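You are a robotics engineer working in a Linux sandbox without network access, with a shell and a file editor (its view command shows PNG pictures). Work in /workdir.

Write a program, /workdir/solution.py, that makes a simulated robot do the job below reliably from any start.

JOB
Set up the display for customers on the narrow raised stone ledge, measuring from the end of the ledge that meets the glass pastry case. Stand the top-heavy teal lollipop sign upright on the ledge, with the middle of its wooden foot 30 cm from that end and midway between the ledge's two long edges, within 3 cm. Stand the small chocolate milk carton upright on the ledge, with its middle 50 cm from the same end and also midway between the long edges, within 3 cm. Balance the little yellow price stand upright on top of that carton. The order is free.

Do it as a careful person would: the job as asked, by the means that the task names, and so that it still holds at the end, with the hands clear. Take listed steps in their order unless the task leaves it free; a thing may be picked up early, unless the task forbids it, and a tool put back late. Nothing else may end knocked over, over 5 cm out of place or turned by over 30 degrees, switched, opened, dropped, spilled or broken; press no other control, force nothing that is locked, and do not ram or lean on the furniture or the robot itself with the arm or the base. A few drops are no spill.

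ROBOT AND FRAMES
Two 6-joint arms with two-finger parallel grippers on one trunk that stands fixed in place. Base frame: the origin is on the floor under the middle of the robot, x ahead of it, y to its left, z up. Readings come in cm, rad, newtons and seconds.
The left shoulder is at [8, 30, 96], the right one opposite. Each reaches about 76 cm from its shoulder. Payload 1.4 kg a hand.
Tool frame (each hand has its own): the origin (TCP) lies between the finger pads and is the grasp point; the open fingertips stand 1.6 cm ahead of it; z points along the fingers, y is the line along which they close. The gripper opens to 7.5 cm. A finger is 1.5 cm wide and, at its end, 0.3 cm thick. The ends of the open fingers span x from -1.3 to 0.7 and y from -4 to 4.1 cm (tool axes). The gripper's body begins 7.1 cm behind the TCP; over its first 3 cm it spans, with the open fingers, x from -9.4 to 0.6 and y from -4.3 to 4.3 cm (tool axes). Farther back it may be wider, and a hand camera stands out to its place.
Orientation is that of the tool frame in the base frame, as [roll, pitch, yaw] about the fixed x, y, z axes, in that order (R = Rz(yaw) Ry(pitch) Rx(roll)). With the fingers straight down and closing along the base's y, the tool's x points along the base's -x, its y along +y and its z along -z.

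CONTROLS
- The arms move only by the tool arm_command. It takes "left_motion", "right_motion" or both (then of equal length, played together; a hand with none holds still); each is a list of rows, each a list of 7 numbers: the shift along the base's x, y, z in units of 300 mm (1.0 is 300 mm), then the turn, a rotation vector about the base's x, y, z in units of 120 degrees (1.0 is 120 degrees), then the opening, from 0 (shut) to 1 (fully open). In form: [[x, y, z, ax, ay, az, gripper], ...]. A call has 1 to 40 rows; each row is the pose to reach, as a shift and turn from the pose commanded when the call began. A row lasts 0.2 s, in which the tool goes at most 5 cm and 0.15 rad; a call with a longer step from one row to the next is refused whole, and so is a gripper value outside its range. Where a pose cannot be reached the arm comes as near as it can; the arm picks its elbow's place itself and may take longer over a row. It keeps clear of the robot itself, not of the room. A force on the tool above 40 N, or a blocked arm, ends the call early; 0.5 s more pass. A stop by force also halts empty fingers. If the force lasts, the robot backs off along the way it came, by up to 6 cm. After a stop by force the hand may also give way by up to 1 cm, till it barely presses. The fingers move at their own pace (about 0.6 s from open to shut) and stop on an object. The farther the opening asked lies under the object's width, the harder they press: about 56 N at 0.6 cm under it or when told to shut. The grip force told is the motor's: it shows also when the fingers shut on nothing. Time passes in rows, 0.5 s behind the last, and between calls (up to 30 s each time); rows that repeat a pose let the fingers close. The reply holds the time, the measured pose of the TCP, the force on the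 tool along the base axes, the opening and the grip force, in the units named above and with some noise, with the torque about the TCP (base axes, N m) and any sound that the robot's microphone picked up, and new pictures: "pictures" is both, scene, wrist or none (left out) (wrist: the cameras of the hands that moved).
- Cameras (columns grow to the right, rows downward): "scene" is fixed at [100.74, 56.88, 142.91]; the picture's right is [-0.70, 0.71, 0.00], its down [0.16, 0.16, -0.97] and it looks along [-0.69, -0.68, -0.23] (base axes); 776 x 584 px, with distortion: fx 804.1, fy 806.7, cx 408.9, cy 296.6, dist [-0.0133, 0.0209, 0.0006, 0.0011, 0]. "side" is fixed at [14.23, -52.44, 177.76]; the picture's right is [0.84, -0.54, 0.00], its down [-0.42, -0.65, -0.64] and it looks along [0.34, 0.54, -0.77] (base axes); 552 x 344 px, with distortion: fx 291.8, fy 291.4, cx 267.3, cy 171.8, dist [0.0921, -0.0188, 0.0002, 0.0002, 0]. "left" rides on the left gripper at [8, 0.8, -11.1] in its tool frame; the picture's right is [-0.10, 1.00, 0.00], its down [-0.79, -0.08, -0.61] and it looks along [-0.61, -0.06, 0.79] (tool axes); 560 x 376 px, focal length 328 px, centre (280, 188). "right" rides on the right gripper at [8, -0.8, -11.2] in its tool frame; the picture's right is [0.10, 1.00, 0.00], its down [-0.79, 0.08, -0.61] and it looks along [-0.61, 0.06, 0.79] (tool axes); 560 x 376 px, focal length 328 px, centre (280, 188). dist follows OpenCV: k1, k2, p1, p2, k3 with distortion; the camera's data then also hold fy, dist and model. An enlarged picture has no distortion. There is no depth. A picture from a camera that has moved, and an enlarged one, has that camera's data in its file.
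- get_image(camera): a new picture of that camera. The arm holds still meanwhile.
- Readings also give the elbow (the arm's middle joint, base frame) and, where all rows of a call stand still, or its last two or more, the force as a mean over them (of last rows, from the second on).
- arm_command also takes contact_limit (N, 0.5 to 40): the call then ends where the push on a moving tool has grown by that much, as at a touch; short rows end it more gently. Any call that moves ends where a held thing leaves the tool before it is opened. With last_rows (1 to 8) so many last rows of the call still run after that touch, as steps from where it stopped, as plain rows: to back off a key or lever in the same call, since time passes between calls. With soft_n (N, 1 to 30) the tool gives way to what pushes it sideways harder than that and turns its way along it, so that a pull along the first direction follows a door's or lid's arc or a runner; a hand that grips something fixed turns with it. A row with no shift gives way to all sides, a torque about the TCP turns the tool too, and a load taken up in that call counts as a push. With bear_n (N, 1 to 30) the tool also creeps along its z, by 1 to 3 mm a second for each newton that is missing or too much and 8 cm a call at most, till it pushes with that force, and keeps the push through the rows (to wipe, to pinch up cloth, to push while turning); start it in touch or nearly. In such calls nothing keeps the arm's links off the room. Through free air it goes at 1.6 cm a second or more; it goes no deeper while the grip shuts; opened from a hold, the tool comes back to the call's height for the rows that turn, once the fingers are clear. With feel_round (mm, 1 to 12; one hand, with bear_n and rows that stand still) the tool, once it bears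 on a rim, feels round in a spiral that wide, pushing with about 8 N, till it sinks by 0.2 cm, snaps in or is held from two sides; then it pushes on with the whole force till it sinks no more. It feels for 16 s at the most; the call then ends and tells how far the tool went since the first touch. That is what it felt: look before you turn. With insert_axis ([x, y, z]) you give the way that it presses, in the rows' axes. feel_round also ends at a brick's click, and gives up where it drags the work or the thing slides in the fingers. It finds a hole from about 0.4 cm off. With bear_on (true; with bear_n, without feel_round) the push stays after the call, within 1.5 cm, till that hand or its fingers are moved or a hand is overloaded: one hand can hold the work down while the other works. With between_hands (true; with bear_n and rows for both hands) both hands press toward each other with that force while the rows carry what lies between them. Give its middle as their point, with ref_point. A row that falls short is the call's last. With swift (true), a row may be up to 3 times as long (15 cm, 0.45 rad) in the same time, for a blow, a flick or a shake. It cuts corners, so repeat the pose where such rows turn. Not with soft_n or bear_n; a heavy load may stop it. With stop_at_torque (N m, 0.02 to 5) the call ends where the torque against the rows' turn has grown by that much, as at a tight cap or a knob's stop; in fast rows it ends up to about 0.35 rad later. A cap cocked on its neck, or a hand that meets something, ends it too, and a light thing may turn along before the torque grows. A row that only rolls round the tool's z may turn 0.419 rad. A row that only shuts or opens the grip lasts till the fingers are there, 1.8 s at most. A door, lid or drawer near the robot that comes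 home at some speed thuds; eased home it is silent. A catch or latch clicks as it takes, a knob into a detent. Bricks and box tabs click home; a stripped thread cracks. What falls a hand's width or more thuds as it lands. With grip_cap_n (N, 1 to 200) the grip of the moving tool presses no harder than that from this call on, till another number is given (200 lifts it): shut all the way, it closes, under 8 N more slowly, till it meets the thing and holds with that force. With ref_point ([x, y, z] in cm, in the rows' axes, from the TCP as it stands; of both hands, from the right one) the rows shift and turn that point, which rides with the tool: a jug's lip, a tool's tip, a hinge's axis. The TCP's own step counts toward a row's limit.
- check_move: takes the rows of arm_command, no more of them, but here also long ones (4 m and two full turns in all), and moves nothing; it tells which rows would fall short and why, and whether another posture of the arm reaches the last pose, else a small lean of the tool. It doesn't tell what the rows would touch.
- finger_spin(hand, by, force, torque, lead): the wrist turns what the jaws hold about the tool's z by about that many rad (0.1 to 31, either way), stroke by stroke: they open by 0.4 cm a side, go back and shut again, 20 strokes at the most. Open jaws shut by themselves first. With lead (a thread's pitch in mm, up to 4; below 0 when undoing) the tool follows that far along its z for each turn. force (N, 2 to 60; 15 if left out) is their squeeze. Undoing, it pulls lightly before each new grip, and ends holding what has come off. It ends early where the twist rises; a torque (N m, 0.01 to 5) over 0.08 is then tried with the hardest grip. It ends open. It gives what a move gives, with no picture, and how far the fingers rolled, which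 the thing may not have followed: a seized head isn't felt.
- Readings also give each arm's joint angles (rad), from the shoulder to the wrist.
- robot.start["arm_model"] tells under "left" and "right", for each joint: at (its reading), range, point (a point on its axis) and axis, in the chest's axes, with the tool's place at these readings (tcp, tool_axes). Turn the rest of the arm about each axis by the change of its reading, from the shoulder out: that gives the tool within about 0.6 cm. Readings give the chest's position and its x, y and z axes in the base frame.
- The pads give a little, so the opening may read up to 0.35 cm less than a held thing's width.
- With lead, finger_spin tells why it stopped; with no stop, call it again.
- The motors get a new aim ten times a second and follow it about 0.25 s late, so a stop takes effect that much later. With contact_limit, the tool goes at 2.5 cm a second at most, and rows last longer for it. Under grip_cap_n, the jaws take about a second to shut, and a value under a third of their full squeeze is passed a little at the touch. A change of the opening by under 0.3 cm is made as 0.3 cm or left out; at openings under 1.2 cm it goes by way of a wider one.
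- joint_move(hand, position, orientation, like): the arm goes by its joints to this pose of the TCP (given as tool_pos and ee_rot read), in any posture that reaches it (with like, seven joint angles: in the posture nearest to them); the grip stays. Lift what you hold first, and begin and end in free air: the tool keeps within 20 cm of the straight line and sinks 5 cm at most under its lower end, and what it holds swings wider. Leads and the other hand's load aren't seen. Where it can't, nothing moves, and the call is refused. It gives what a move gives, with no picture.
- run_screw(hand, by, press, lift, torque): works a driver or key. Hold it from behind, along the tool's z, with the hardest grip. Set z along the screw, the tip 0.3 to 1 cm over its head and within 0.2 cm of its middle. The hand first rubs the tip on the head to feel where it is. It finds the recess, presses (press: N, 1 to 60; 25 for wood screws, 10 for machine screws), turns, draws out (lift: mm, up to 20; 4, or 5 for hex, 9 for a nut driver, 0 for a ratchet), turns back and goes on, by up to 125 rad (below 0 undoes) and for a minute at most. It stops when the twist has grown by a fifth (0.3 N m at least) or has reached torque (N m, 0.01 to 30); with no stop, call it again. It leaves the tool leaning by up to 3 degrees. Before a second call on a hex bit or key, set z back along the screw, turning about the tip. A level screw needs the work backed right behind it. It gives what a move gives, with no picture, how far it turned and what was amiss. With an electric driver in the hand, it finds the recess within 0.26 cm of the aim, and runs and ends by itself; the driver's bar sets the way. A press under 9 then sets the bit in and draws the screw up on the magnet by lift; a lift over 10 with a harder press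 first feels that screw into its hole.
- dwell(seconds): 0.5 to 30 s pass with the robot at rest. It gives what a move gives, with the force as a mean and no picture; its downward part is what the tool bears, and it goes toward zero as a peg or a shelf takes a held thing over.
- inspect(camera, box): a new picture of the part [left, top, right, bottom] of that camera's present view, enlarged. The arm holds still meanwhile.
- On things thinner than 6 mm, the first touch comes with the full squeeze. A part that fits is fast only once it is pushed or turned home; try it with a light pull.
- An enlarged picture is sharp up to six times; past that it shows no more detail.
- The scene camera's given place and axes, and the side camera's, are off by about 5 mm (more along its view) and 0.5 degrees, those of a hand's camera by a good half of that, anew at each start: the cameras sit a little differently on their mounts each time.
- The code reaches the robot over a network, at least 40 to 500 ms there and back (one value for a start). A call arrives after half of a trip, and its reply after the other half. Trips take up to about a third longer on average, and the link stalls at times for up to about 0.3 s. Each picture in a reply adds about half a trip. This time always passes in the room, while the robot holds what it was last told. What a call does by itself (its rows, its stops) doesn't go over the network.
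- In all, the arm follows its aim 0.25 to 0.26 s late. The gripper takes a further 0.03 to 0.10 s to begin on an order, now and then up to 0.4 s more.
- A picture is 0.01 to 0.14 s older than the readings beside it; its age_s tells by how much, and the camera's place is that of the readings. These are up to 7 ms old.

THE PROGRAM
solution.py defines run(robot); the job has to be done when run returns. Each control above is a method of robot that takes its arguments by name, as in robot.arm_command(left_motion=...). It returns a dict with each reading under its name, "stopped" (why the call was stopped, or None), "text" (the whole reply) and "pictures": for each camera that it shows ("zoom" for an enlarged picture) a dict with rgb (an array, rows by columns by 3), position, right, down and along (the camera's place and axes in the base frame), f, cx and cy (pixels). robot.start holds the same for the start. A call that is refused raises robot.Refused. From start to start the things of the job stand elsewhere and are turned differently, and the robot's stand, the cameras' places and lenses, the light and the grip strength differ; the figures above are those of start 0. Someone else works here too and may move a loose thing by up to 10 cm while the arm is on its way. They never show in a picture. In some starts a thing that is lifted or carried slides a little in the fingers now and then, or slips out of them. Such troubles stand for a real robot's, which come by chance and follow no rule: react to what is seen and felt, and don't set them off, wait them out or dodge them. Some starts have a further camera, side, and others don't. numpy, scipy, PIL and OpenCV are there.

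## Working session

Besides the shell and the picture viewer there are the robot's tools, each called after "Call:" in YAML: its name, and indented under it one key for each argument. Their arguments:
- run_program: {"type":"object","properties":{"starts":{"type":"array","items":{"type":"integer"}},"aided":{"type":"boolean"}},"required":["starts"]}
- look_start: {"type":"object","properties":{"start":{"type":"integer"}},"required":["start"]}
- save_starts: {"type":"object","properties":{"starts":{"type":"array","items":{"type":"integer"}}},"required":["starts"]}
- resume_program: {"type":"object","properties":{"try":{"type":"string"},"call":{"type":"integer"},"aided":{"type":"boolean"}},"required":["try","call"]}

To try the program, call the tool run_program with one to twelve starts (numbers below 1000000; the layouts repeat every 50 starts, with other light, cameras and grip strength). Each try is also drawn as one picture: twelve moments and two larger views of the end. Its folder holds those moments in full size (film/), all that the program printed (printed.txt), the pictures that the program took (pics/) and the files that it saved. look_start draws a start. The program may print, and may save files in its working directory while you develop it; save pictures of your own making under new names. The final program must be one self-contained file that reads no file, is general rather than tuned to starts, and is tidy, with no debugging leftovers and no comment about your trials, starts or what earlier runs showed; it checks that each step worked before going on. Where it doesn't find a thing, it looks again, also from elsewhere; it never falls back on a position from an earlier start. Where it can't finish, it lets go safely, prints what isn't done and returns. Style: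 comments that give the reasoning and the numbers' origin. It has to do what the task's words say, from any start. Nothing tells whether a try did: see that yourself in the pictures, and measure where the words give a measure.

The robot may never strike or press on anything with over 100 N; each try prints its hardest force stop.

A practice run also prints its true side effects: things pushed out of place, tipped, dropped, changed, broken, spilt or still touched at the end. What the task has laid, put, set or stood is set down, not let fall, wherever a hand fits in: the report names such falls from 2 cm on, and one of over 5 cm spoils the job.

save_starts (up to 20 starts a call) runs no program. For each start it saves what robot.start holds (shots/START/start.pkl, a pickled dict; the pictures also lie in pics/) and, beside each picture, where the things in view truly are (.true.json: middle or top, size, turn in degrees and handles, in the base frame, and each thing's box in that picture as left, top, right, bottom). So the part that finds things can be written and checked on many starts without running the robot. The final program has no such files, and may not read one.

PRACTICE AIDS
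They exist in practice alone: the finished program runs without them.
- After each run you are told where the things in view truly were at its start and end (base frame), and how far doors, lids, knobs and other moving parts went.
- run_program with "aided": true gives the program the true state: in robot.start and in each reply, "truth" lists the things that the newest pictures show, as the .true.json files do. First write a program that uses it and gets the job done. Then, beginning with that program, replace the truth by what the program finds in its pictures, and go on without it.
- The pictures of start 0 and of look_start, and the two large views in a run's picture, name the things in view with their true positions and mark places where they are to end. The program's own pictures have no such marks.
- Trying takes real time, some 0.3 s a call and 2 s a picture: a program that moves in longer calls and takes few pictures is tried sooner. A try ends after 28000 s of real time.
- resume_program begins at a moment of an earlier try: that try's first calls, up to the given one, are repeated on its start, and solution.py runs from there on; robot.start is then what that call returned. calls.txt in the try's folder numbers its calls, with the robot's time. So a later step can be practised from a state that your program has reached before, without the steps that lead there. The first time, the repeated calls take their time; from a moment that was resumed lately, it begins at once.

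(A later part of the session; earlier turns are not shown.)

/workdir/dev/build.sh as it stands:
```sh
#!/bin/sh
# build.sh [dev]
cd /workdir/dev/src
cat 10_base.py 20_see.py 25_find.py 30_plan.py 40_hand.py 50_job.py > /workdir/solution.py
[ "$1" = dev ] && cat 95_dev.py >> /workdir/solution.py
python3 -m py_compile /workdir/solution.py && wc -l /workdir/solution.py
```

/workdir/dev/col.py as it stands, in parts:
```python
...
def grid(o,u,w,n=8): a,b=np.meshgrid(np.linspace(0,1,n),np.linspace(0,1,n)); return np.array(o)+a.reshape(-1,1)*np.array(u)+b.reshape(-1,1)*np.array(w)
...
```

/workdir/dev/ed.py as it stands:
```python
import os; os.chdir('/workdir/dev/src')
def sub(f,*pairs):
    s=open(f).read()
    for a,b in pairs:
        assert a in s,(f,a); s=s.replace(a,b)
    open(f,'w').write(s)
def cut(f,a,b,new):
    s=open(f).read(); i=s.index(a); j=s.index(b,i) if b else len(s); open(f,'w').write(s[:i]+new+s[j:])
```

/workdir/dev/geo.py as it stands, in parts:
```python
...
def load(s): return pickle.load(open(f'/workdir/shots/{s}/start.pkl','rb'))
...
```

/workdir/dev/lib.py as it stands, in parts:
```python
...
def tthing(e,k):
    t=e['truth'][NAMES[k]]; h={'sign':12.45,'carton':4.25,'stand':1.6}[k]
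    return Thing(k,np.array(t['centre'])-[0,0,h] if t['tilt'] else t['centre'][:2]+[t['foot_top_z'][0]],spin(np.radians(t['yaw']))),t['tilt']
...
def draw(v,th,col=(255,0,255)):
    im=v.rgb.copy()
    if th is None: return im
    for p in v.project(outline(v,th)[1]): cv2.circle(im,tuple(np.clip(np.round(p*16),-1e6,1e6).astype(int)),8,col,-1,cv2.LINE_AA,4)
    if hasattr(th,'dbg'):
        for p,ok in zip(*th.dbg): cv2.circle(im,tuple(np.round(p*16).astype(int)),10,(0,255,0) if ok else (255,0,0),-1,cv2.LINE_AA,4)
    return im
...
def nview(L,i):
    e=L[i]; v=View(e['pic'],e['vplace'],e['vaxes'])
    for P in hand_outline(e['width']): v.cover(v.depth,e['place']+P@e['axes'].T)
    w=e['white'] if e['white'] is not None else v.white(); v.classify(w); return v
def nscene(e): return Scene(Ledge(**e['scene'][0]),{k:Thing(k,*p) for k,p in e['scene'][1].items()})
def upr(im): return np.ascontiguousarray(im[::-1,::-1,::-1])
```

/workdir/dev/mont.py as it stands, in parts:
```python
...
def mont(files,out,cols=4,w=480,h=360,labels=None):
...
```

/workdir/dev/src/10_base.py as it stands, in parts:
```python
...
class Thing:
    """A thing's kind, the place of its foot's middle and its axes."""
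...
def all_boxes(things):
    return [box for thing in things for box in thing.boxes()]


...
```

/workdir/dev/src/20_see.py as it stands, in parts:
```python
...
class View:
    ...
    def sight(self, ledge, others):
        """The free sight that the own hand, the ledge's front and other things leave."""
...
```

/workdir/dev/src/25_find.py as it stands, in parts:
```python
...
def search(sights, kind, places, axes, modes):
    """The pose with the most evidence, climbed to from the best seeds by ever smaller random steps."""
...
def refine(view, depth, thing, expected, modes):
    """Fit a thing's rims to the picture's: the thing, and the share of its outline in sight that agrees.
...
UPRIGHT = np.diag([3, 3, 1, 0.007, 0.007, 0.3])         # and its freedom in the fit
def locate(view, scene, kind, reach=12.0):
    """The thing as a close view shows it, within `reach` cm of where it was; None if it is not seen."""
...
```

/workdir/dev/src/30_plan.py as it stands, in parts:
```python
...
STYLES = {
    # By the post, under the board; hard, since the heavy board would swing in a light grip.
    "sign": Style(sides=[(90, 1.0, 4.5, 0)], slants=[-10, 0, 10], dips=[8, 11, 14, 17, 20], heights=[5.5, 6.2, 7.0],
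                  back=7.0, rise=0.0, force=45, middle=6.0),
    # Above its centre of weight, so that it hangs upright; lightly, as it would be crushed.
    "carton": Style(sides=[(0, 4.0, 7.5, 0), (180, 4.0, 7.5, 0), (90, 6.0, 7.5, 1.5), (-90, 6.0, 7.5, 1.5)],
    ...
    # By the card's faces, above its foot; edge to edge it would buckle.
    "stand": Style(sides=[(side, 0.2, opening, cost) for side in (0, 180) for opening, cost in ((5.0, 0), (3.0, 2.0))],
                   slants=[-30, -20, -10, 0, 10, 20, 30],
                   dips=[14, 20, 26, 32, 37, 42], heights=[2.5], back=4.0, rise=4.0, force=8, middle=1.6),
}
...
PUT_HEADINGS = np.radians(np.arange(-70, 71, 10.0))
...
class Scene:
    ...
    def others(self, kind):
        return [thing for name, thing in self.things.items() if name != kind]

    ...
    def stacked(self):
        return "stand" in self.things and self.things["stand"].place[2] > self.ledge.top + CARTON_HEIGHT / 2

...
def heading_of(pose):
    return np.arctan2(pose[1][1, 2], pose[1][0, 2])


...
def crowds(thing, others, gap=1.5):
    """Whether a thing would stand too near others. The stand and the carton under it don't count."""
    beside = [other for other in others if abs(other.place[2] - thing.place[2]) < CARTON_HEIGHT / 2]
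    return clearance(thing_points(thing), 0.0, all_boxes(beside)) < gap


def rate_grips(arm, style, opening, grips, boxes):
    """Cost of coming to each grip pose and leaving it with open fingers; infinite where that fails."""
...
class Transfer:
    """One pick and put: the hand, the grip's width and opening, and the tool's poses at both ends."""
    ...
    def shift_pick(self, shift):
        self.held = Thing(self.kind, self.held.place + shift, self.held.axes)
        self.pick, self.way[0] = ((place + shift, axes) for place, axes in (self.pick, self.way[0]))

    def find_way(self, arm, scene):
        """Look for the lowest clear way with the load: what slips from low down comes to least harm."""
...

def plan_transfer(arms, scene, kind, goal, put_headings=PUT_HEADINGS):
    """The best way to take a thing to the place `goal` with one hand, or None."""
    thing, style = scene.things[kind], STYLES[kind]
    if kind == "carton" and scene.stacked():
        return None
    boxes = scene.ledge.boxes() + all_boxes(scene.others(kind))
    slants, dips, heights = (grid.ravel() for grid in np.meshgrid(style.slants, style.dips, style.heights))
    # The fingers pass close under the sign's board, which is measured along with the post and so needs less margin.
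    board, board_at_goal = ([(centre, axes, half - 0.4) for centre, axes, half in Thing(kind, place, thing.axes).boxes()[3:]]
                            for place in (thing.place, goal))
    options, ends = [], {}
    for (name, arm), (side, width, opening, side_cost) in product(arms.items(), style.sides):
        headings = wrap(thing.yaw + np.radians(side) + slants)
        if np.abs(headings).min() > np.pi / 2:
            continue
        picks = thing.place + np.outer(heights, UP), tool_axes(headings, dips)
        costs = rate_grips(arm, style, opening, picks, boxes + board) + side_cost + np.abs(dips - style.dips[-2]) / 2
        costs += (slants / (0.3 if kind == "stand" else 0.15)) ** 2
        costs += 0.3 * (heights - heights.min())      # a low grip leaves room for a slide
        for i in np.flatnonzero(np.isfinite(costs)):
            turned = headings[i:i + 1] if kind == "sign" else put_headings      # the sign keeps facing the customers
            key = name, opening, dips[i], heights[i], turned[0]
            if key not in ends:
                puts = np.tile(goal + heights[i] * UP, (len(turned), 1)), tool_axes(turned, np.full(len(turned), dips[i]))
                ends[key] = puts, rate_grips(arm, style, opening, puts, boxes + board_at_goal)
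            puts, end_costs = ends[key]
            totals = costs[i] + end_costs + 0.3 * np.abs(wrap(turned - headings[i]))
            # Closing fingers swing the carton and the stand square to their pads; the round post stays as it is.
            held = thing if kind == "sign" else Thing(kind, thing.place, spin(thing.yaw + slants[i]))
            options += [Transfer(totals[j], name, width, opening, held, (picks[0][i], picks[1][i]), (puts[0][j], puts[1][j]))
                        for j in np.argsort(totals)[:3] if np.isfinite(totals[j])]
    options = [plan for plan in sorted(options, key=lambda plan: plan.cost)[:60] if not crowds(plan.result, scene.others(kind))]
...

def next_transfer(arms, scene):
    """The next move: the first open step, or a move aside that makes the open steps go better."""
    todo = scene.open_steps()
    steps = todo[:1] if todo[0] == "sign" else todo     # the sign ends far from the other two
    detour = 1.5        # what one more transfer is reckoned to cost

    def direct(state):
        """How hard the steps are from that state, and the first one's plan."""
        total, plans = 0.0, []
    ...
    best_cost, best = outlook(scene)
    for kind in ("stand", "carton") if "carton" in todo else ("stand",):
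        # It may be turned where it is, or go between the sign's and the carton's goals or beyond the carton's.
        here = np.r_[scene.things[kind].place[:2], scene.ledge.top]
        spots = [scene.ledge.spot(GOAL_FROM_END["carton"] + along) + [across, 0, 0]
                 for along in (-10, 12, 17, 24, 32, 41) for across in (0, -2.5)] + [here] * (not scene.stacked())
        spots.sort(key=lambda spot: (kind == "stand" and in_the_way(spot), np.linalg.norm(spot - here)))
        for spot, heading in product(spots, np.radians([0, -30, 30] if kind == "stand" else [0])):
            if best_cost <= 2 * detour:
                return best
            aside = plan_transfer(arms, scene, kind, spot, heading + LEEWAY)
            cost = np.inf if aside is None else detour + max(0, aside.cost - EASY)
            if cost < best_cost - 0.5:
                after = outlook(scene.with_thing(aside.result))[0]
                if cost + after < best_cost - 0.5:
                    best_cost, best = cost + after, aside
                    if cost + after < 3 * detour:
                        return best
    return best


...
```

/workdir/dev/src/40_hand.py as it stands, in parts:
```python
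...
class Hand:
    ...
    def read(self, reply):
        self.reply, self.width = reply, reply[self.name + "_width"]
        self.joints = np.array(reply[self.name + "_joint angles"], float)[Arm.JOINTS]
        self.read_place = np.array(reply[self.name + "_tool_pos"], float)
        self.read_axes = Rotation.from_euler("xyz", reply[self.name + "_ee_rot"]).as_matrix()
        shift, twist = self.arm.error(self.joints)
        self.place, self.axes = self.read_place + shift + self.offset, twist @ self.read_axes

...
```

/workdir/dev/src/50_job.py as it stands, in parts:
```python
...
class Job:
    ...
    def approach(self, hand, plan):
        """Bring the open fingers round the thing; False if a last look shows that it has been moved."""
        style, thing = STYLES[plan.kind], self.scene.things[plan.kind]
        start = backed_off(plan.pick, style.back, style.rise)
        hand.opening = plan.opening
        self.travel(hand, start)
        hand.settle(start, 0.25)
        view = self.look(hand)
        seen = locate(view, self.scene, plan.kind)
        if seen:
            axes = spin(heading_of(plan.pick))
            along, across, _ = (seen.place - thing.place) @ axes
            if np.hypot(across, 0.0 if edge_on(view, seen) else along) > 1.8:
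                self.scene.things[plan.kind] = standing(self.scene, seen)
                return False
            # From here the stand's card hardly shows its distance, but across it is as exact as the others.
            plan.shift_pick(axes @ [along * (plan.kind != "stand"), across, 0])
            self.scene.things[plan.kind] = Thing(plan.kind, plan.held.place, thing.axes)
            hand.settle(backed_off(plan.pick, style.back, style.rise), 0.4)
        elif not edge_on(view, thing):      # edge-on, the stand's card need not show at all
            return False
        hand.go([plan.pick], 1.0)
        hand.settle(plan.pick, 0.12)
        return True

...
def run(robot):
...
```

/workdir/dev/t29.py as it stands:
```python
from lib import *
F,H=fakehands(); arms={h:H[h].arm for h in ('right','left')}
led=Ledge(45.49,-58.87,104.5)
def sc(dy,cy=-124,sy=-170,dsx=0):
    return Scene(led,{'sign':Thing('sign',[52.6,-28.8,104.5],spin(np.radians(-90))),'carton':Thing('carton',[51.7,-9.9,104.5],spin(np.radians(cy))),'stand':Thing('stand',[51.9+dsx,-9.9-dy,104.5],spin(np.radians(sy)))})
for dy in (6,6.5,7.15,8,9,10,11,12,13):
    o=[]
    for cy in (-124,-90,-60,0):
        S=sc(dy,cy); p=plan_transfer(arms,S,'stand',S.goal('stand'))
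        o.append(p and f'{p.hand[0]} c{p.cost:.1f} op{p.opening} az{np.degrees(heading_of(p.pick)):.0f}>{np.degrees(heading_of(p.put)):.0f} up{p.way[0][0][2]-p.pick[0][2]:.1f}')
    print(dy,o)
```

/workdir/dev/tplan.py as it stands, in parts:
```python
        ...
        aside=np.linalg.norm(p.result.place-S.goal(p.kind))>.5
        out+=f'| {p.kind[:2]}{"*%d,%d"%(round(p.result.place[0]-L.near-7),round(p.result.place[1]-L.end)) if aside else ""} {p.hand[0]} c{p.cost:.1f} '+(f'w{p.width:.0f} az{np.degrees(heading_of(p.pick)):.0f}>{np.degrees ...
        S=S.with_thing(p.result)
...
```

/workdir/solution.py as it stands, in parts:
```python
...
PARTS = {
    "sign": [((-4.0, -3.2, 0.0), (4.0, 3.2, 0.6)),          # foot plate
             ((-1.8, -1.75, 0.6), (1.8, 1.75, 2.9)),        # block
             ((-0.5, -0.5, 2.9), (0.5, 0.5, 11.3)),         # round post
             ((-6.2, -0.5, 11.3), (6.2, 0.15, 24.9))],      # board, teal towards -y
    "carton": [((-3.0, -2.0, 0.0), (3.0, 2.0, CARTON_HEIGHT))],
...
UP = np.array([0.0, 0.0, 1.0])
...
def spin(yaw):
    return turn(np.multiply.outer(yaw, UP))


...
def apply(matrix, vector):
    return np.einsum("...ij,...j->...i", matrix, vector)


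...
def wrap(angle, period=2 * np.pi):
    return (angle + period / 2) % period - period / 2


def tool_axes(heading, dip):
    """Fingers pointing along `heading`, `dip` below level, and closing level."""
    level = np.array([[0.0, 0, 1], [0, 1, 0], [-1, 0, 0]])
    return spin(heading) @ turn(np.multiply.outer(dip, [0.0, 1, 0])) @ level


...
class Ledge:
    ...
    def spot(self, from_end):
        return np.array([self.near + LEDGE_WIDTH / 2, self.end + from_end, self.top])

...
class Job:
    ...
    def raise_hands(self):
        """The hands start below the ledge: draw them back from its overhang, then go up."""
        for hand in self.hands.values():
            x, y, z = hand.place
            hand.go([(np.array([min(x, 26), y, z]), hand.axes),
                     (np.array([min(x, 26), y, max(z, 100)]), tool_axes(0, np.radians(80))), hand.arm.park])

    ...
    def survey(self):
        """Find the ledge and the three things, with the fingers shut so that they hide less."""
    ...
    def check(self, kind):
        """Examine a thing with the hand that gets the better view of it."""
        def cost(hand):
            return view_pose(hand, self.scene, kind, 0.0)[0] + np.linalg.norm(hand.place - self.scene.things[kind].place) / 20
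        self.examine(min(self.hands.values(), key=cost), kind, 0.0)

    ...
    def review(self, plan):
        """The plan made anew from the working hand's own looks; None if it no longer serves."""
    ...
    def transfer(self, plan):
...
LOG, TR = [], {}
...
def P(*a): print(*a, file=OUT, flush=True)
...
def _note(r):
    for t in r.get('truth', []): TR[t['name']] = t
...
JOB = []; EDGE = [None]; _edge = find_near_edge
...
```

View /workdir/dev/m1.png

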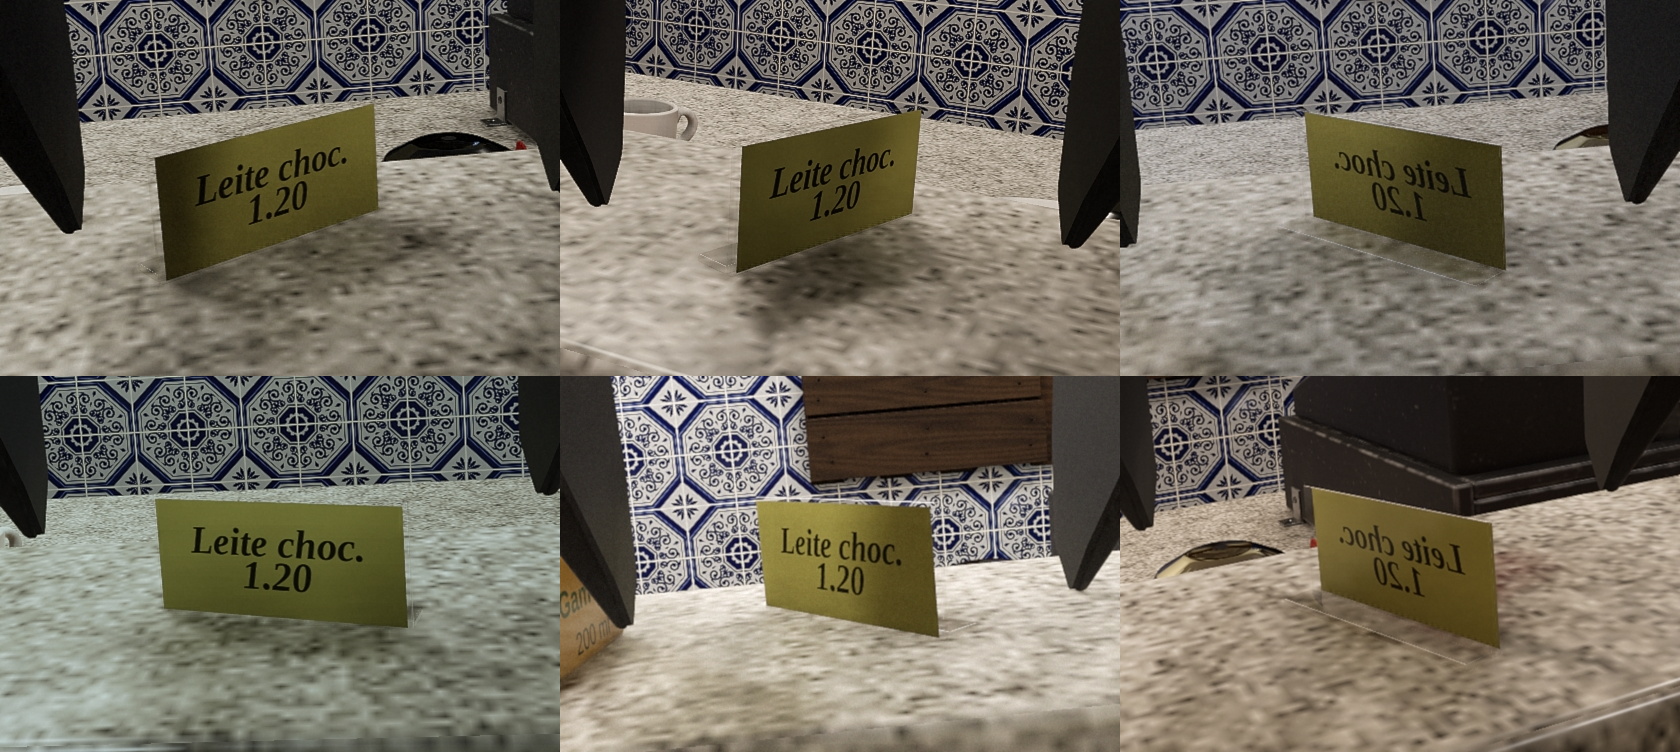

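```bash
cd /workdir/dev; cat > e9.py <<'E'
from ed import *
sub('30_plan.py',
('''sides=[(side, 0.2, opening, cost) for side in (0, 180) for opening, cost in ((5.0, 0), (3.0, 2.0))],
                   slants=[-30, -20, -10, 0, 10, 20, 30],
                   dips=[14, 20, 26, 32, 37, 42], heights=[2.5], back=4.0, rise=4.0, force=8, middle=1.6),''',
'''sides=[(side, 0.2, opening, cost) for side in (0, 180) for opening, cost in ((3.0, 2), (5.0, 0), (7.5, 1))],
                   slants=range(-60, 61, 10), dips=[14, 20, 26, 32, 37, 42], heights=[2.5],
                   back=4.0, rise=4.0, force=8, middle=1.6),'''),
("""    slants, dips, heights = (grid.ravel() for grid in np.meshgrid(style.slants, style.dips, style.heights))
""","""    grid = np.stack(np.meshgrid(style.slants, style.dips, style.heights)).reshape(3, -1)
"""),
("""        headings = wrap(thing.yaw + np.radians(side) + slants)
        if np.abs(headings).min() > np.pi / 2:
            continue
        picks = thing.place + np.outer(heights, UP), tool_axes(headings, dips)
""","""        # A slanting card has to fit between the open fingers, and to reach past their tips so that these meet its faces.
        half_card = PARTS["stand"][0][1][0] * (kind == "stand")
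        fits = half_card * np.abs(np.sin(grid[0])) + 0.7 < opening / 2
        slants, dips, heights = grid[:, fits & (np.abs(wrap(thing.yaw + np.radians(side) + grid[0])) < np.pi / 2)]
        if not len(slants):
            continue
        headings = wrap(thing.yaw + np.radians(side) + slants)
        offsets = np.c_[np.minimum(0, half_card * np.cos(slants) - 2.6) * (kind == "stand"), 0 * slants, heights]
        picks = thing.place + apply(spin(headings), offsets), tool_axes(headings, dips)
"""),
("key = name, opening, dips[i], heights[i], turned[0]","key = name, opening, dips[i], *offsets[i], turned[0]"),
("puts = np.tile(goal + heights[i] * UP, (len(turned), 1)), tool_axes(","puts = goal + spin(turned) @ offsets[i], tool_axes("))
E
python3 e9.py; cat > src/96_exp.py <<'E'

def _work(j):
    JOB.append(j); _note(j.robot.start); j.raise_hands(); j.survey()
    for k in ('carton','sign','stand'): j.check(k)
    j.lost=False
    st=STYLES['stand']; full=st.slants; rng=np.random.default_rng(int(abs(j.robot.start['left_tool_pos'][0])*1000)%997)
    for n in range(8):
        th=j.scene.things['stand']; plan=None
        for s in [(40,50,60,50)[n%4],50,40,60,30,0]:
            st.slants=np.radians([-s,s]); spot=np.r_[j.scene.ledge.spot(0)[0],np.clip(th.place[1],j.scene.things['sign'].place[1]+11,j.scene.things['carton'].place[1]-10),104.5]
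            for hd in rng.permutation([-30,-20,20,30]):
                plan=plan_transfer(j.arms,j.scene,'stand',spot,np.radians([hd]))
                if plan and plan.cost<(np.radians(s)/.3)**2+5: break
                plan=None
            if plan: break
        if plan is None: break
        plan=j.review(plan)
        if plan is None: continue
        t=TR['price stand']; P('EXP slant',round(np.degrees(wrap(heading_of(plan.pick)-th.yaw,np.pi))),'rel true yaw',round(np.degrees(wrap(heading_of(plan.pick)-np.radians(t['yaw'])))))
        j.transfer(plan)
Job.work=_work
E
./build.sh dev; cat src/96_exp.py >> ../solution.py; python3 t29.py | head -4
```

```text
1513 /workdir/solution.py
6 [None, 'r c7.3 op3.0 az10>10 up11.0', None, 'r c3.2 op3.0 az20>20 up11.0']
6.5 ['r c7.9 op3.0 az20>20 up11.0', 'r c4.1 op3.0 az10>10 up11.0', 'r c7.9 op3.0 az20>20 up11.0', 'r c2.3 op5.0 az20>0 up11.0']
7.15 ['r c3.7 op3.0 az10>10 up11.0', 'r c2.8 op3.0 az10>10 up11.0', 'r c3.8 op3.0 az10>10 up11.0', 'r c0.6 op5.0 az10>0 up11.0']
8 ['r c2.1 op5.0 az10>50 up11.0', 'r c0.8 op5.0 az10>10 up11.0', 'r c2.1 op5.0 az10>10 up11.0', 'r c0.6 op5.0 az10>0 up11.0']
```

Call:
run_program:
  starts: [204,218,214,200]
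  aided: true

```text
start 204: the program ran to its end; ended at 463 s after 302 calls; force stops 0; side effects: none; picture: runs/018_start204/film.png
truly, at the start (base frame, cm): lollipop sign middle [50.8, -17.0, 116.9], turned -90.0 degrees; customers' ledge top [51.2, 36.2, 104.5], turned -90.0 degrees; chocolate milk carton middle [52.6, 24.8, 108.7], turned -126.0 degrees; price stand middle [51.0, 3.9, 106.1], turned -158.0 degrees; tumbler middle [65.0, 21.0, 94.6], turned -90.0 degrees; espresso cup middle [70.5, 31.0, 92.8], turned 10.0 degrees; steel milk jug middle [65.5, 9.5, 95.5], turned 0.0 degrees
truly, at the end (base frame, cm): lollipop sign middle [50.8, -17.0, 116.9], turned -90.0 degrees; customers' ledge top [51.2, 36.2, 104.5], turned -90.0 degrees; chocolate milk carton middle [52.6, 24.8, 108.7], turned -126.0 degrees; price stand middle [52.5, 5.0, 106.1], turned 170.0 degrees
The sign, the carton and the price stand are in place.

start 218: the program ran to its end; ended at 474 s after 305 calls; force stops 0; side effects: none; picture: runs/018_start218/film.png
truly, at the start (base frame, cm): lollipop sign middle [53.2, -21.4, 116.9], turned -90.0 degrees; customers' ledge top [51.2, 36.2, 104.5], turned -90.0 degrees; chocolate milk carton middle [48.3, 18.5, 108.7], turned -99.0 degrees; price stand middle [50.4, -2.7, 106.1], turned 19.0 degrees; tumbler middle [65.0, 21.0, 94.6], turned -90.0 degrees; espresso cup middle [70.5, 31.0, 92.8], turned 10.0 degrees; steel milk jug middle [65.5, 9.5, 95.5], turned 0.0 degrees
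truly, at the end (base frame, cm): lollipop sign middle [53.2, -21.4, 116.9], turned -90.0 degrees; customers' ledge top [51.2, 36.2, 104.5], turned -90.0 degrees; chocolate milk carton middle [48.3, 18.5, 108.7], turned -99.0 degrees; price stand middle [51.8, -4.3, 106.1], turned 30.0 degrees
The sign, the carton and the price stand are in place.

start 214: the program ran to its end; ended at 411 s after 322 calls; force stops 0; side effects: none; picture: runs/018_start214/film.png
truly, at the start (base frame, cm): lollipop sign middle [53.2, -14.2, 116.9], turned -90.0 degrees; customers' ledge top [51.2, 31.2, 104.5], turned -90.0 degrees; chocolate milk carton middle [51.9, 22.8, 108.7], turned 37.0 degrees; price stand middle [52.3, 1.2, 106.1], turned -59.0 degrees; tumbler middle [65.0, 16.0, 94.6], turned -90.0 degrees; espresso cup middle [70.5, 26.0, 92.8], turned 10.0 degrees; sugar pourer middle [63.5, -6.5, 96.7], turned -90.0 degrees
truly, at the end (base frame, cm): lollipop sign middle [53.2, -14.2, 116.9], turned -90.0 degrees; customers' ledge top [51.2, 31.2, 104.5], turned -90.0 degrees; chocolate milk carton middle [51.9, 22.8, 108.7], turned 37.0 degrees; price stand middle [52.2, -0.6, 106.1], turned 10.0 degrees
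The sign, the carton and the price stand are in place.

start 200: the program ran to its end; ended at 265 s after 178 calls; force stops 0; side effects: price milk tipped; picture: runs/018_start200/film.png
truly, at the start (base frame, cm): lollipop sign middle [50.0, -18.2, 116.9], turned -90.0 degrees; customers' ledge top [51.2, 36.2, 104.5], turned -90.0 degrees; chocolate milk carton middle [51.3, 14.8, 108.7], turned 113.0 degrees; price stand middle [51.1, 0.5, 106.1], turned 92.0 degrees; tumbler middle [65.0, 21.0, 94.6], turned -90.0 degrees; espresso cup middle [70.5, 31.0, 92.8], turned 10.0 degrees; steel milk jug middle [65.5, 9.5, 95.5], turned 0.0 degrees
truly, at the end (base frame, cm): lollipop sign middle [50.0, -18.2, 116.9], turned -90.0 degrees; customers' ledge top [51.2, 36.2, 104.5], turned -90.0 degrees; chocolate milk carton middle [51.3, 14.8, 108.7], turned 113.0 degrees; price stand middle [52.7, 3.1, 105.1], turned -168.0 degrees
Stopped, since the stand is not where it was. Not done: sign, carton, stand.
```

```bash
cd /workdir/dev; cp old/c5/50_job.py /tmp/x; ./build.sh dev; cat > t33.py <<'E'
import glob,re,numpy as np,sys
num=lambda s:np.array([float(x) for x in s.split(',')])
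for f in sorted(glob.glob('/workdir/runs/%s_*/dev.txt'%sys.argv[1])):
    print(f[14:26]); T=open(f).read().split('EXP ')[1:]
    for b in T:
        m=re.search(r'op(\S+) az(-?\d+)>(-?\d+) dip(\d+)',b); az=np.radians(float(m[2])); ax=np.array([[np.cos(az),np.sin(az)],[-np.sin(az),np.cos(az)]])
        p=re.search(r'pre#\d+ (\S+) \[(\S+)\]',b); h=re.search(r'held#\d+ w(\S+) \[(\S+)\] y(\S+) t(\S+) \((\S+)\)',b); l=re.search(r'look#\S+ st \w (\S+) .*\] y(\S+) t(\S+)',b); g=re.search(r'grip (.*)',b)
        print('  ',b.split('\n')[0],'op',m[1],'dip',m[4],'pre',p and p[1],'grip',g and g[1],'| held',h and (h[3],'t'+h[4],'model err',(ax@num(h[5])[:2]).round(1),num(h[5])[2].item()),'| after',l and (l[2],l[3]))
E
python3 t33.py 018; tail -22 ../runs/018_start200/dev.txt | cut -c1-150
```

```text
1513 /workdir/solution.py
018_start200
   slant 41 rel true yaw -139 op 7.5 dip 42 pre (0.1,0.4,-0.1) grip 0.17 9.4 True | held ('133', 't0', 'model err', array([-0.7,  0.9]), 0.1) | after ('140', '0')
   slant 50 rel true yaw -130 op 7.5 dip 14 pre (-0.0,0.0,0.7) grip 0.17 9.5 True | held ('-170', 't1', 'model err', array([-1.3,  0.3]), 0.2) | after ('-160', '0')
   slant -50 rel true yaw 130 op 7.5 dip 14 pre (0.2,-0.1,-0.2) grip 0.17 9.6 True | held ('150', 't1', 'model err', array([-1.7,  0.7]), -0.3) | after ('-170', '0')
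   slant 39 rel true yaw -140 op 7.5 dip 37 pre (-0.4,-0.1,-0.1) grip 0.0 10.8 False | held None | after None
018_start204
   slant -40 rel true yaw 140 op 7.5 dip 14 pre (-0.4,0.1,-0.0) grip 0.16 9.4 True | held ('162', 't1', 'model err', array([-0.7,  1.2]), 0.2) | after ('-170', '0')
   slant -50 rel true yaw 130 op 7.5 dip 26 pre (0.1,-0.1,-0.0) grip 0.16 9.6 True | held ('140', 't0', 'model err', array([-1.3,  1.1]), 0.1) | after ('140', '0')
   slant 60 rel true yaw -120 op 7.5 dip 14 pre (0.2,0.0,0.4) grip 0.16 9.1 True | held ('-160', 't1', 'model err', array([-1.6, -0.1]), 0.2) | after ('-160', '0')
   slant -50 rel true yaw 130 op 7.5 dip 14 pre (0.3,0.1,0.0) grip 0.1 57.8 True | held ('150', 't1', 'model err', array([-1.1,  1.1]), 0.4) | after ('149', '0')
   slant 40 rel true yaw -140 op 7.5 dip 14 pre (0.1,0.1,0.0) grip 0.12 28.3 True | held ('-172', 't1', 'model err', array([-0.2,  1.1]), 0.0) | after ('170', '0')
   slant 50 rel true yaw -130 op 7.5 dip 20 pre (-0.1,-0.2,0.0) grip 0.16 9.5 True | held ('-140', 't1', 'model err', array([-1.3, -0.1]), -0.0) | after ('-140', '0')
   slant -60 rel true yaw 120 op 7.5 dip 14 pre (0.1,0.3,-0.1) grip 0.16 9.7 True | held ('160', 't11', 'model err', array([-1.6, -0.2]), 0.7) | after ('159', '0')
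   slant 50 rel true yaw -130 op 7.5 dip 14 pre (-0.0,0.1,-0.0) grip 0.16 7.8 True | held ('-151', 't1', 'model err', array([-1.6, -0. ]), 0.4) | after ('170', '0')
018_start214
   slant 40 rel true yaw 40 op 7.5 dip 14 pre (0.2,-0.1,0.2) grip 0.16 9.1 True | held ('-19', 't1', 'model err', array([-0.5, -0.1]), 0.4) | after ('-21', '0')
   slant 50 rel true yaw 50 op 7.5 dip 14 pre (-0.4,-0.1,0.3) grip 0.13 29.2 True | held ('29', 't1', 'model err', array([-1. , -0.4]), -0.2) | after ('-10', '0')
   slant -60 rel true yaw -60 op 7.5 dip 37 pre (-0.4,0.4,0.4) grip 0.13 36.4 True | held ('-70', 't0', 'model err', array([-1.7, -0.6]), -0.2) | after ('-40', '0')
   slant 50 rel true yaw 50 op 7.5 dip 14 pre (0.2,0.2,0.0) grip 0.13 24.8 True | held ('10', 't1', 'model err', array([-1.1, -0.2]), 0.2) | after ('-21', '0')
   slant 40 rel true yaw 40 op 7.5 dip 14 pre (-0.3,0.2,0.3) grip 0.13 30.4 True | held ('19', 't2', 'model err', array([-0.8, -0.4]), -0.1) | after ('-10', '0')
   slant -50 rel true yaw -50 op 7.5 dip 37 pre (-0.2,0.2,0.3) grip 0.13 29.5 True | held ('-60', 't1', 'model err', array([-0.9, -0.5]), -0.1) | after ('-31', '0')
   slant 60 rel true yaw 60 op 7.5 dip 14 pre (-0.2,-0.0,0.1) grip 0.18 8.1 True | held ('30', 't1', 'model err', array([-2.2, -0.6]), -0.3) | after ('30', '0')
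   slant -50 rel true yaw -51 op 7.5 dip 14 pre (0.9,-0.2,0.1) grip 0.13 28.8 True | held ('-20', 't0', 'model err', array([-1.1, -0.7]), -0.6) | after ('10', '0')
018_start218
   slant -39 rel true yaw -40 op 7.5 dip 14 pre (0.7,-0.3,-0.1) grip 0.14 11.6 True | held ('-20', 't1', 'model err', array([ 0.2, -0.7]), 0.0) | after ('21', '0')
   slant -50 rel true yaw -51 op 7.5 dip 14 pre (0.7,0.1,0.1) grip 0.18 10.7 True | held ('-30', 't1', 'model err', array([-0.1, -0.5]), 0.3) | after ('10', '0')
   slant -60 rel true yaw -60 op 7.5 dip 37 pre (0.0,-0.1,0.2) grip 0.14 27.1 True | held ('-49', 't0', 'model err', array([-0.9, -0.4]), 0.8) | after ('-31', '0')
   slant 50 rel true yaw 51 op 7.5 dip 14 pre (-0.3,-0.2,-0.1) grip 0.11 50.9 True | held ('20', 't1', 'model err', array([-0.5, -1.3]), 0.2) | after ('20', '0')
   slant -40 rel true yaw -40 op 7.5 dip 14 pre (0.9,-0.3,-0.1) grip 0.11 30.5 True | held ('-20', 't0', 'model err', array([-0.1, -0.7]), -0.0) | after ('10', '0')
   slant -50 rel true yaw -50 op 7.5 dip 26 pre (0.3,-0.2,-0.0) grip 0.14 26.7 True | held ('-40', 't1', 'model err', array([-0.1, -0.7]), -0.7) | after ('-30', '0')
   slant 60 rel true yaw 61 op 7.5 dip 14 pre (-0.4,-0.4,-0.1) grip 0.18 11.0 True | held ('31', 't2', 'model err', array([-1.7, -1.4]), 0.3) | after ('-20', '0')
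   slant 50 rel true yaw 50 op 7.5 dip 20 pre (-0.3,0.1,0.0) grip 0.18 11.4 True | held ('30', 't0', 'model err', array([-0.4, -1.4]), -0.4) | after ('30', '0')
EXP slant -50 rel true yaw 130
stand* l c10.7 w0.2 op7.5 az-30>10 dip14 up2.5 t151
  pre#24 (0.2,-0.1,-0.2) [52.5,0.4,106.1] y-160 t0
  grip 0.17 9.6 True
  held#25 w0.17 [53.3,0.1,108.8] y150 t1 (-1.1,1.5,-0.3)0   
  held#26 w0.17 [53.0,1.4,110.2] y-171 t1 (-1.7,0.2,-0.4)0   
  down 1.65 1.43 1.12 0.79 0.68 0.25 -0.06 -0.31 -0.35 -0.41 -0.36 True 0.17
  look#27-28 st l (-0.1,1.1,0.0)0 off (0.5,-0.2,-0.0)  [53.3,1.0,106.1] y-170 t0
  look#29-30 st r (0.1,1.5,0.0)-0 off (0.4,0.0,-0.5)  [53.3,1.0,106.1] y-170 t0
EXP slant 39 rel true yaw -140
stand* r c9.9 w0.2 op7.5 az50>40 dip37 up2.5 t210
  pre#31 (-0.4,-0.1,-0.1) [53.3,1.0,106.1] y-170 t0
  grip 0.0 10.8 False
    #32 stand look: stand None None
    #33 stand look: stand None None
    #34 stand look: stand None None
    #35 stand look: stand None None
    #36 stand look: stand None None
    #37 stand look: stand None None
    #38 stand look: stand None None
    #39 stand look: stand None None
clock 265.0 cpu 23
```

```bash
cd /workdir/dev; cat > e10.py <<'E'
from ed import *
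cut('30_plan.py',"def plan_transfer(arms","def next_transfer(",
'''def grips_for(thing, side, opening):
    """Ways to take a thing from one side: their headings, dips, slants, TCP places and costs.

    The places are given from the thing's foot, with x along the heading: where the fingers shut, and where they then hold it.
    """
    style = STYLES[thing.kind]
    slants, dips, heights = np.stack(np.meshgrid(style.slants, style.dips, style.heights)).reshape(3, -1)
    headings = wrap(thing.yaw + np.radians(side) + slants)
    shut = np.outer(heights, UP)
    costs = np.abs(dips - style.dips[-2]) / 2 + 0.3 * (heights - heights.min())      # a low grip leaves room for a slide
    usable, holding = np.abs(headings) < np.pi / 2, shut
    if thing.kind == "stand":
        # A slanting card has to fit between the open fingers and reach 1 cm past their tips, so that these meet
        # its faces. It turns about its near end. Steep fingers pass over that end and may topple the card instead.
        half = PARTS["stand"][0][1][0]
        usable &= half * np.abs(np.sin(slants)) + 0.7 < opening / 2
        shut[:, 0] = np.minimum(0, half * np.cos(slants) - 2.6)
        holding = shut - np.outer(half * (1 - np.cos(slants)), [1, 0, 0])
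        costs += (slants / np.where(dips > np.radians(30), 0.2, 0.45)) ** 2
    else:
        costs += (slants / 0.15) ** 2
    return (values[usable] for values in (headings, dips, slants, shut, holding, costs))


def plan_transfer(arms, scene, kind, goal, put_headings=PUT_HEADINGS):
    """The best way to take a thing to the place `goal` with one hand, or None."""
    thing, style = scene.things[kind], STYLES[kind]
    if kind == "carton" and scene.stacked():
        return None
    boxes = scene.ledge.boxes() + all_boxes(scene.others(kind))
    # The fingers pass close under the sign's board, which is measured along with the post and so needs less margin.
    board, board_at_goal = ([(centre, axes, half - 0.4) for centre, axes, half in Thing(kind, place, thing.axes).boxes()[3:]]
                            for place in (thing.place, goal))
    options, ends = [], {}
    for (name, arm), (side, width, opening, side_cost) in product(arms.items(), style.sides):
        headings, dips, slants, shut, holding, costs = grips_for(thing, side, opening)
        if not len(headings):
            continue
        picks = thing.place + apply(spin(headings), shut), tool_axes(headings, dips)
        costs += side_cost + rate_grips(arm, style, opening, picks, boxes + board)
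        for i in np.argsort(costs)[:min(25, np.isfinite(costs).sum())]:
            turned = headings[i:i + 1] if kind == "sign" else put_headings      # the sign keeps facing the customers
            key = name, opening, dips[i], *holding[i].round(3), turned[0]
            if key not in ends:
                puts = goal + spin(turned) @ holding[i], tool_axes(turned, np.full(len(turned), dips[i]))
                ends[key] = puts, rate_grips(arm, style, opening, puts, boxes + board_at_goal)
            puts, end_costs = ends[key]
            totals = costs[i] + end_costs + 0.3 * np.abs(wrap(turned - headings[i]))
            # Closing fingers swing the carton and the stand square to their pads; the round post stays as it is.
            held = Thing(kind, picks[0][i] - spin(headings[i]) @ holding[i], spin(thing.yaw + slants[i] * (kind != "sign")))
            options += [Transfer(totals[j], name, width, opening, held, (picks[0][i], picks[1][i]), (puts[0][j], puts[1][j]))
                        for j in np.argsort(totals)[:3] if np.isfinite(totals[j])]
    options = [plan for plan in sorted(options, key=lambda plan: plan.cost)[:60] if not crowds(plan.result, scene.others(kind))]
    return next((plan for plan in options[:20] if plan.find_way(arms[plan.hand], scene)), None)


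''')
sub('50_job.py',("""            plan.shift_pick(axes @ [along * (plan.kind != "stand"), across, 0])
            self.scene.things[plan.kind] = Thing(plan.kind, plan.held.place, thing.axes)
""","""            shift = axes @ [along * (plan.kind != "stand"), across, 0]
            plan.shift_pick(shift)
            self.scene.things[plan.kind] = Thing(plan.kind, thing.place + shift, thing.axes)
"""))
E
python3 e10.py && ./build.sh dev; sed -i 's/^rng=np.random.default_rng(int/for_=0\nrng=np.random.default_rng(int/' tplan.py; sed -i "s/+(f'w{p.width:.0f} az/+(f'w{p.width:.0f} sl{np.degrees(wrap(p.held.yaw-S.things[p.kind].yaw,np.pi)):.0f} az/" tplan.py;  (python3 tplan.py > p0.txt & python3 tplan.py 3 > p1.txt; wait; cut -c1-250 p0.txt p1.txt | grep -v '^\[' | sed 's/si r c0.1 h5.5 d11 up2 |//')
```

```text
1530 /workdir/solution.py
 0 |  st*0,40 l c5.6 w0 sl50 az-38>-40 d14 up2 | ca l c0.3 w4 sl0 az-67>-40 d31 up2 | st r c1.3 w0 sl20 az-20>-20 d14 up11  8.4
 1 | si r c4.0 h5.5 d17 up2 | ca*0,74 l c0.3 w4 sl0 az8>10 d24 up2 | st*0,40 l c1.5 w0 sl0 az21>0 d14 up2 | ca l c0.1 w4 sl0 az10>-10 d31 up2 | st r c0.6 w0 sl0 az0>0 d14 up11  29.2
 2 |  st*0,40 r c0.8 w0 sl0 az-1>0 d14 up2 | ca r c0.2 w4 sl0 az38>30 d17 up2 | st r c0.7 w0 sl0 az0>30 d14 up11  5.8
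 3 |  st*0,40 r c3.0 w0 sl10 az15>10 d14 up2 | ca r c0.0 w4 sl0 az53>50 d31 up2 | st r c0.9 w0 sl-10 az0>40 d14 up11  5.6
 4 |  st*0,40 r c0.9 w0 sl0 az22>0 d14 up2 | ca l c1.6 w6 sl0 az-36>-40 d24 up2 | st r c0.8 w0 sl0 az0>50 d14 up11  5.4
 5 |  st*0,40 l c5.7 w0 sl50 az-26>-10 d14 up2 | ca l c0.0 w4 sl0 az-44>-40 d31 up2 | st r c0.8 w0 sl0 az-10>-10 d14 up11  123.3
 6 |  st*0,40 r c0.8 w0 sl0 az3>0 d14 up2 | ca l c1.6 w6 sl0 az-17>-20 d24 up2 | st r c0.8 w0 sl0 az0>0 d14 up11  5.1
 7 |  st*-3,40 l c4.2 w0 sl10 az-59>-40 d37 up2 | ca l c0.1 w4 sl0 az-54>-50 d31 up2 | st l c1.2 w0 sl20 az-20>-40 d14 up11  12.0
 8 |  st*0,40 r c1.5 w0 sl20 az-21>-10 d14 up2 | ca l c0.2 w4 sl0 az10>-10 d17 up2 | st r c0.5 w0 sl0 az-10>-10 d14 up11  5.1
 9 |  st*0,40 l c1.0 w0 sl10 az-21>-10 d14 up2 | ca l c0.0 w4 sl0 az-3>0 d31 up2 | st l c0.6 w0 sl0 az-10>0 d14 up11  5.9
10 |  st*0,40 r c1.0 w0 sl10 az0>0 d14 up2 | ca l c0.3 w4 sl0 az33>-10 d17 up2 | st r c0.6 w0 sl0 az0>-10 d14 up11  5.5
11 |  st*0,40 r c1.0 w0 sl0 az42>0 d14 up2 | ca l c1.5 w6 sl0 az-30>-30 d31 up2 | st r c0.8 w0 sl0 az0>0 d14 up11  5.7
12 |  st*0,40 r c3.6 w0 sl-30 az43>10 d14 up2 | ca l c0.3 w4 sl0 az28>-10 d24 up2 | st r c0.7 w0 sl-10 az0>0 d14 up11  5.5
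13 |  st*0,40 r c1.0 w0 sl0 az29>0 d14 up2 | ca l c0.1 w4 sl0 az-18>-20 d24 up2 | st r c0.6 w0 sl0 az0>-10 d14 up11  5.4
14 |  st*0,40 r c4.4 w0 sl40 az-19>-10 d14 up2 | ca l c0.5 w4 sl0 az37>-40 d24 up2 | st r c0.8 w0 sl0 az-10>-10 d14 up11  5.2
15 |  st*0,40 r c1.5 w0 sl-20 az35>10 d14 up2 | ca l c0.1 w4 sl0 az14>-10 d31 up2 | st r c0.7 w0 sl-10 az-0>0 d14 up11  5.5
16 |  st*0,40 r c1.0 w0 sl10 az-17>-10 d14 up2 | ca l c1.9 w4 sl8 az-41>-40 d24 up2 | st r c0.8 w0 sl0 az-10>-10 d14 up11  6.4
17 |  st*0,40 r c1.1 w0 sl-10 az28>0 d14 up2 | ca l c0.0 w4 sl0 az-8>-10 d31 up2 | st r c0.6 w0 sl0 az0>0 d14 up11  6.3
18 |  st*0,40 r c0.9 w0 sl0 az19>0 d14 up2 | ca l c1.6 w6 sl0 az-9>-10 d24 up2 | st r c0.8 w0 sl0 az0>0 d14 up11  4.3
19 |  st*0,40 r c1.0 w0 sl10 az5>0 d14 up2 | ca l c0.1 w4 sl0 az-15>-10 d24 up2 | st r c0.6 w0 sl0 az0>-10 d14 up11  5.6
 0 |  st*0,40 r c0.8 w0 sl0 az-7>-10 d14 up2 | ca l c1.6 w6 sl0 az-2>-10 d24 up2 | st r c0.8 w0 sl0 az-10>-10 d14 up11  5.7
 2 |  st*0,40 r c1.0 w0 sl0 az41>0 d14 up2 | ca l c0.1 w4 sl0 az-20>-20 d24 up2 | st r c0.6 w0 sl0 az-0>-20 d14 up11  5.6
 3 |  ca*-2,67 l c8.1 w4 sl0 az-26>-10 d31 up6 | st*-2,40 r c4.0 w0 sl0 az82>-10 d37 up2 | ca l c0.0 w4 sl0 az-10>-10 d31 up2 | st r c0.5 w0 sl0 az-10>-10 d14 up11  50.5
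 4 |  st*0,40 r c0.9 w0 sl0 az25>10 d14 up2 | ca l c0.2 w4 sl0 az-46>-40 d31 up2 | st r c0.8 w0 sl0 az10>10 d14 up11  5.4
 5 |  st*0,40 l c0.8 w0 sl0 az-9>-10 d14 up2 | ca l c1.7 w6 sl0 az22>-10 d31 up2 | st r c0.8 w0 sl0 az-10>-10 d14 up11  5.5
 6 |  st*0,40 r c2.3 w0 sl-30 az43>10 d14 up2 | ca l c0.4 w4 sl0 az-51>-40 d24 up2 | st r c1.0 w0 sl-10 az0>0 d14 up11  4.6
 7 |  st*0,40 r c1.5 w0 sl-20 az21>10 d14 up2 | ca l c1.5 w6 sl0 az-31>-30 d31 up2 | st r c0.8 w0 sl0 az10>50 d14 up11  5.5
 8 |  st*0,40 r c1.0 w0 sl10 az-18>-10 d14 up2 | ca l c0.2 w4 sl0 az8>-10 d17 up2 | st r c0.5 w0 sl0 az-10>-10 d14 up11  4.1
10 |  st*0,40 r c5.7 w0 sl-50 az27>10 d14 up2 | ca l c0.3 w4 sl0 az15>-10 d17 up2 | st r c0.7 w0 sl-10 az0>0 d14 up11  33.1
11 |  st*0,40 l c3.5 w0 sl30 az-46>-10 d20 up2 | ca l c0.0 w4 sl0 az-31>-30 d31 up2 | st r c0.7 w0 sl0 az-10>-20 d14 up11  5.7
12 |  st*0,40 l c1.6 w0 sl0 az-8>-10 d14 up2 | ca l c0.1 w4 sl0 az-11>-10 d24 up2 | st r c0.5 w0 sl0 az-10>-10 d14 up11  5.0
13 | si r c0.3 h5.5 d11 up2 | ca*0,82 l c0.4 w4 sl0 az-13>-10 d31 up2 | st*0,40 l c1.7 w0 sl0 az6>-10 d14 up2 | ca l c0.1 w4 sl0 az-10>-10 d24 up2 | st r c0.5 w0 sl0 az-10>-10 d14 up11  27.5
14 |  st*0,40 r c4.8 w0 sl40 az-27>-10 d14 up2 | ca l c1.7 w6 sl0 az4>-20 d17 up2 | st r c0.8 w0 sl0 az-10>-10 d14 up11  4.4
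16 |  st*0,40 r c0.8 w0 sl0 az-11>-10 d14 up2 | ca l c2.6 w4 sl8 az-40>-40 d24 up2 | st r c0.8 w0 sl0 az-10>-10 d14 up11  7.1
18 |  st*0,40 r c4.8 w0 sl40 az-25>-10 d14 up2 | ca l c0.1 w4 sl0 az-1>-10 d24 up2 | st r c0.5 w0 sl0 az-10>-10 d14 up11  4.2
19 |  st*0,40 r c5.0 w0 sl-40 az23>0 d20 up2 | ca l c0.1 w4 sl0 az-31>-30 d24 up2 | st r c0.8 w0 sl0 az0>0 d14 up11  4.3
```

```bash
cd /workdir/dev; cat > e11.py <<'E'
from ed import *
sub('30_plan.py',("costs += (slants / np.where(dips > np.radians(30), 0.2, 0.45)) ** 2","costs += np.where(dips > np.radians(30), 15, 5) * np.abs(slants) ** 1.5"),
("""            if best_cost <= 2 * detour:
                return best
""","""            if best_cost < 3 * detour:      # too little is left to gain
                return best
"""),("""                    best_cost, best = cost + after, aside
                    if cost + after < 3 * detour:
                        return best
""","""                    best_cost, best = cost + after, aside
"""))
E
python3 e11.py; ./build.sh dev; cat > t34.py <<'E'
from lib import *
ims=[];lab=[]
for f in sorted(glob.glob('/workdir/runs/%s_*/log.pkl'%sys.argv[1])):
    L=pickle.load(open(f,'rb')); run=f.split('/')[-2]
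    for i,e in enumerate(L):
        if e['tag']=='stand held' and L[i-1]['tag']=='stand held' and e['place'][2]>115:
            v=nview(L,i); S=nscene(e); c=S.things['carton']; T=tthing(e,'carton')[0]; del S.things['stand']
            r=locate(v,S,'carton'); d=v.sight(S.ledge,S.others('carton'))
            st=np.array(e['truth']['price stand']['centre'])
            print(run,i,r and ((r.place-c.place).round(1),round(np.degrees(wrap(r.yaw-c.yaw,np.pi))),round(refine(v,d,r,r,UPRIGHT)[1],2)),'true carton-stand',(T.place-st)[:2].round(1))
            ims.append(upr(draw(v,r or c,(255,0,255) if r else (255,0,0)))); lab.append(run[-3:])
mont(ims[:12],'m1.png',4,420,282,lab[:12])
E
python3 t34.py '01[67]'
```

```text
1528 /workdir/solution.py
016_start114 31 (array([-0.8,  0.6, -0.2]), 13, np.float64(0.72)) true carton-stand [-0.4 -0.2]
016_start150 31 (array([ 0.1, -0.3, -0.2]), -2, np.float64(0.71)) true carton-stand [-0.2 -0.5]
016_start151 24 (array([-2.5,  0.1, -0.2]), -10, np.float64(0.74)) true carton-stand [ 0.  -0.7]
016_start152 29 (array([ 0.2, -0. , -0.2]), 0, np.float64(0.62)) true carton-stand [0.1 0.8]
016_start153 37 (array([-0.8, -1. ,  0. ]), -18, np.float64(1.4)) true carton-stand [-0.2  1.1]
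016_start155 38 (array([-1. , -0.3, -0.1]), 8, np.float64(0.56)) true carton-stand [-0.1  0.3]
016_start156 32 (array([-0.1, -0.2,  0.1]), -4, np.float64(0.69)) true carton-stand [ 0.  -0.5]
016_start157 33 (array([-0. ,  0.8, -0.3]), 10, np.float64(0.97)) true carton-stand [-0.8  0. ]
016_start158 32 (array([-1.3, -0.9,  0.1]), -11, np.float64(0.65)) true carton-stand [-0.1  0.7]
016_start159 33 (array([-0.3, -0. , -0.1]), -3, np.float64(0.72)) true carton-stand [-0.3  0.7]
017_start116 34 (array([-2.3,  1. , -0.1]), 1, np.float64(0.64)) true carton-stand [0.2 0.8]
017_start154 34 (array([-0.6, -0.4, -0.2]), 12, np.float64(0.69)) true carton-stand [-0.2  0.6]
017_start160 34 (array([-2.2, -1.5, -0.1]), -38, np.float64(0.68)) true carton-stand [-0.3  0.6]
017_start161 35 (array([ 0.2, -0.1,  0.2]), -7, np.float64(0.46)) true carton-stand [ 0.2 -0.1]
017_start162 34 (array([-0.3,  0.1, -0.1]), 0, np.float64(0.58)) true carton-stand [-0.2  1.1]
017_start163 34 (array([-1.6, -0.2,  0.2]), 12, np.float64(0.83)) true carton-stand [-0.2 -0.5]
017_start164 30 (array([-0.6,  0.3,  0.1]), 13, np.float64(0.59)) true carton-stand [-0.6 -0.6]
017_start165 35 (array([0.2, 0.1, 0.5]), 11, np.float64(1.51)) true carton-stand [-0.3 -1.2]
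017_start166 34 (array([ 0. ,  0.1, -0.3]), -1, np.float64(0.54)) true carton-stand [0.1 0.7]
017_start167 35 (array([-0.7, -0.5, -0.2]), -8, np.float64(0.6)) true carton-stand [-0.4  0.5]
017_start168 34 (array([-0.2,  0.2, -0.3]), 1, np.float64(0.76)) true carton-stand [-0.3 -0.4]
017_start169 34 (array([-0.7, -0.1, -0.1]), 4, np.float64(0.91)) true carton-stand [ 0.  -0.4]
```

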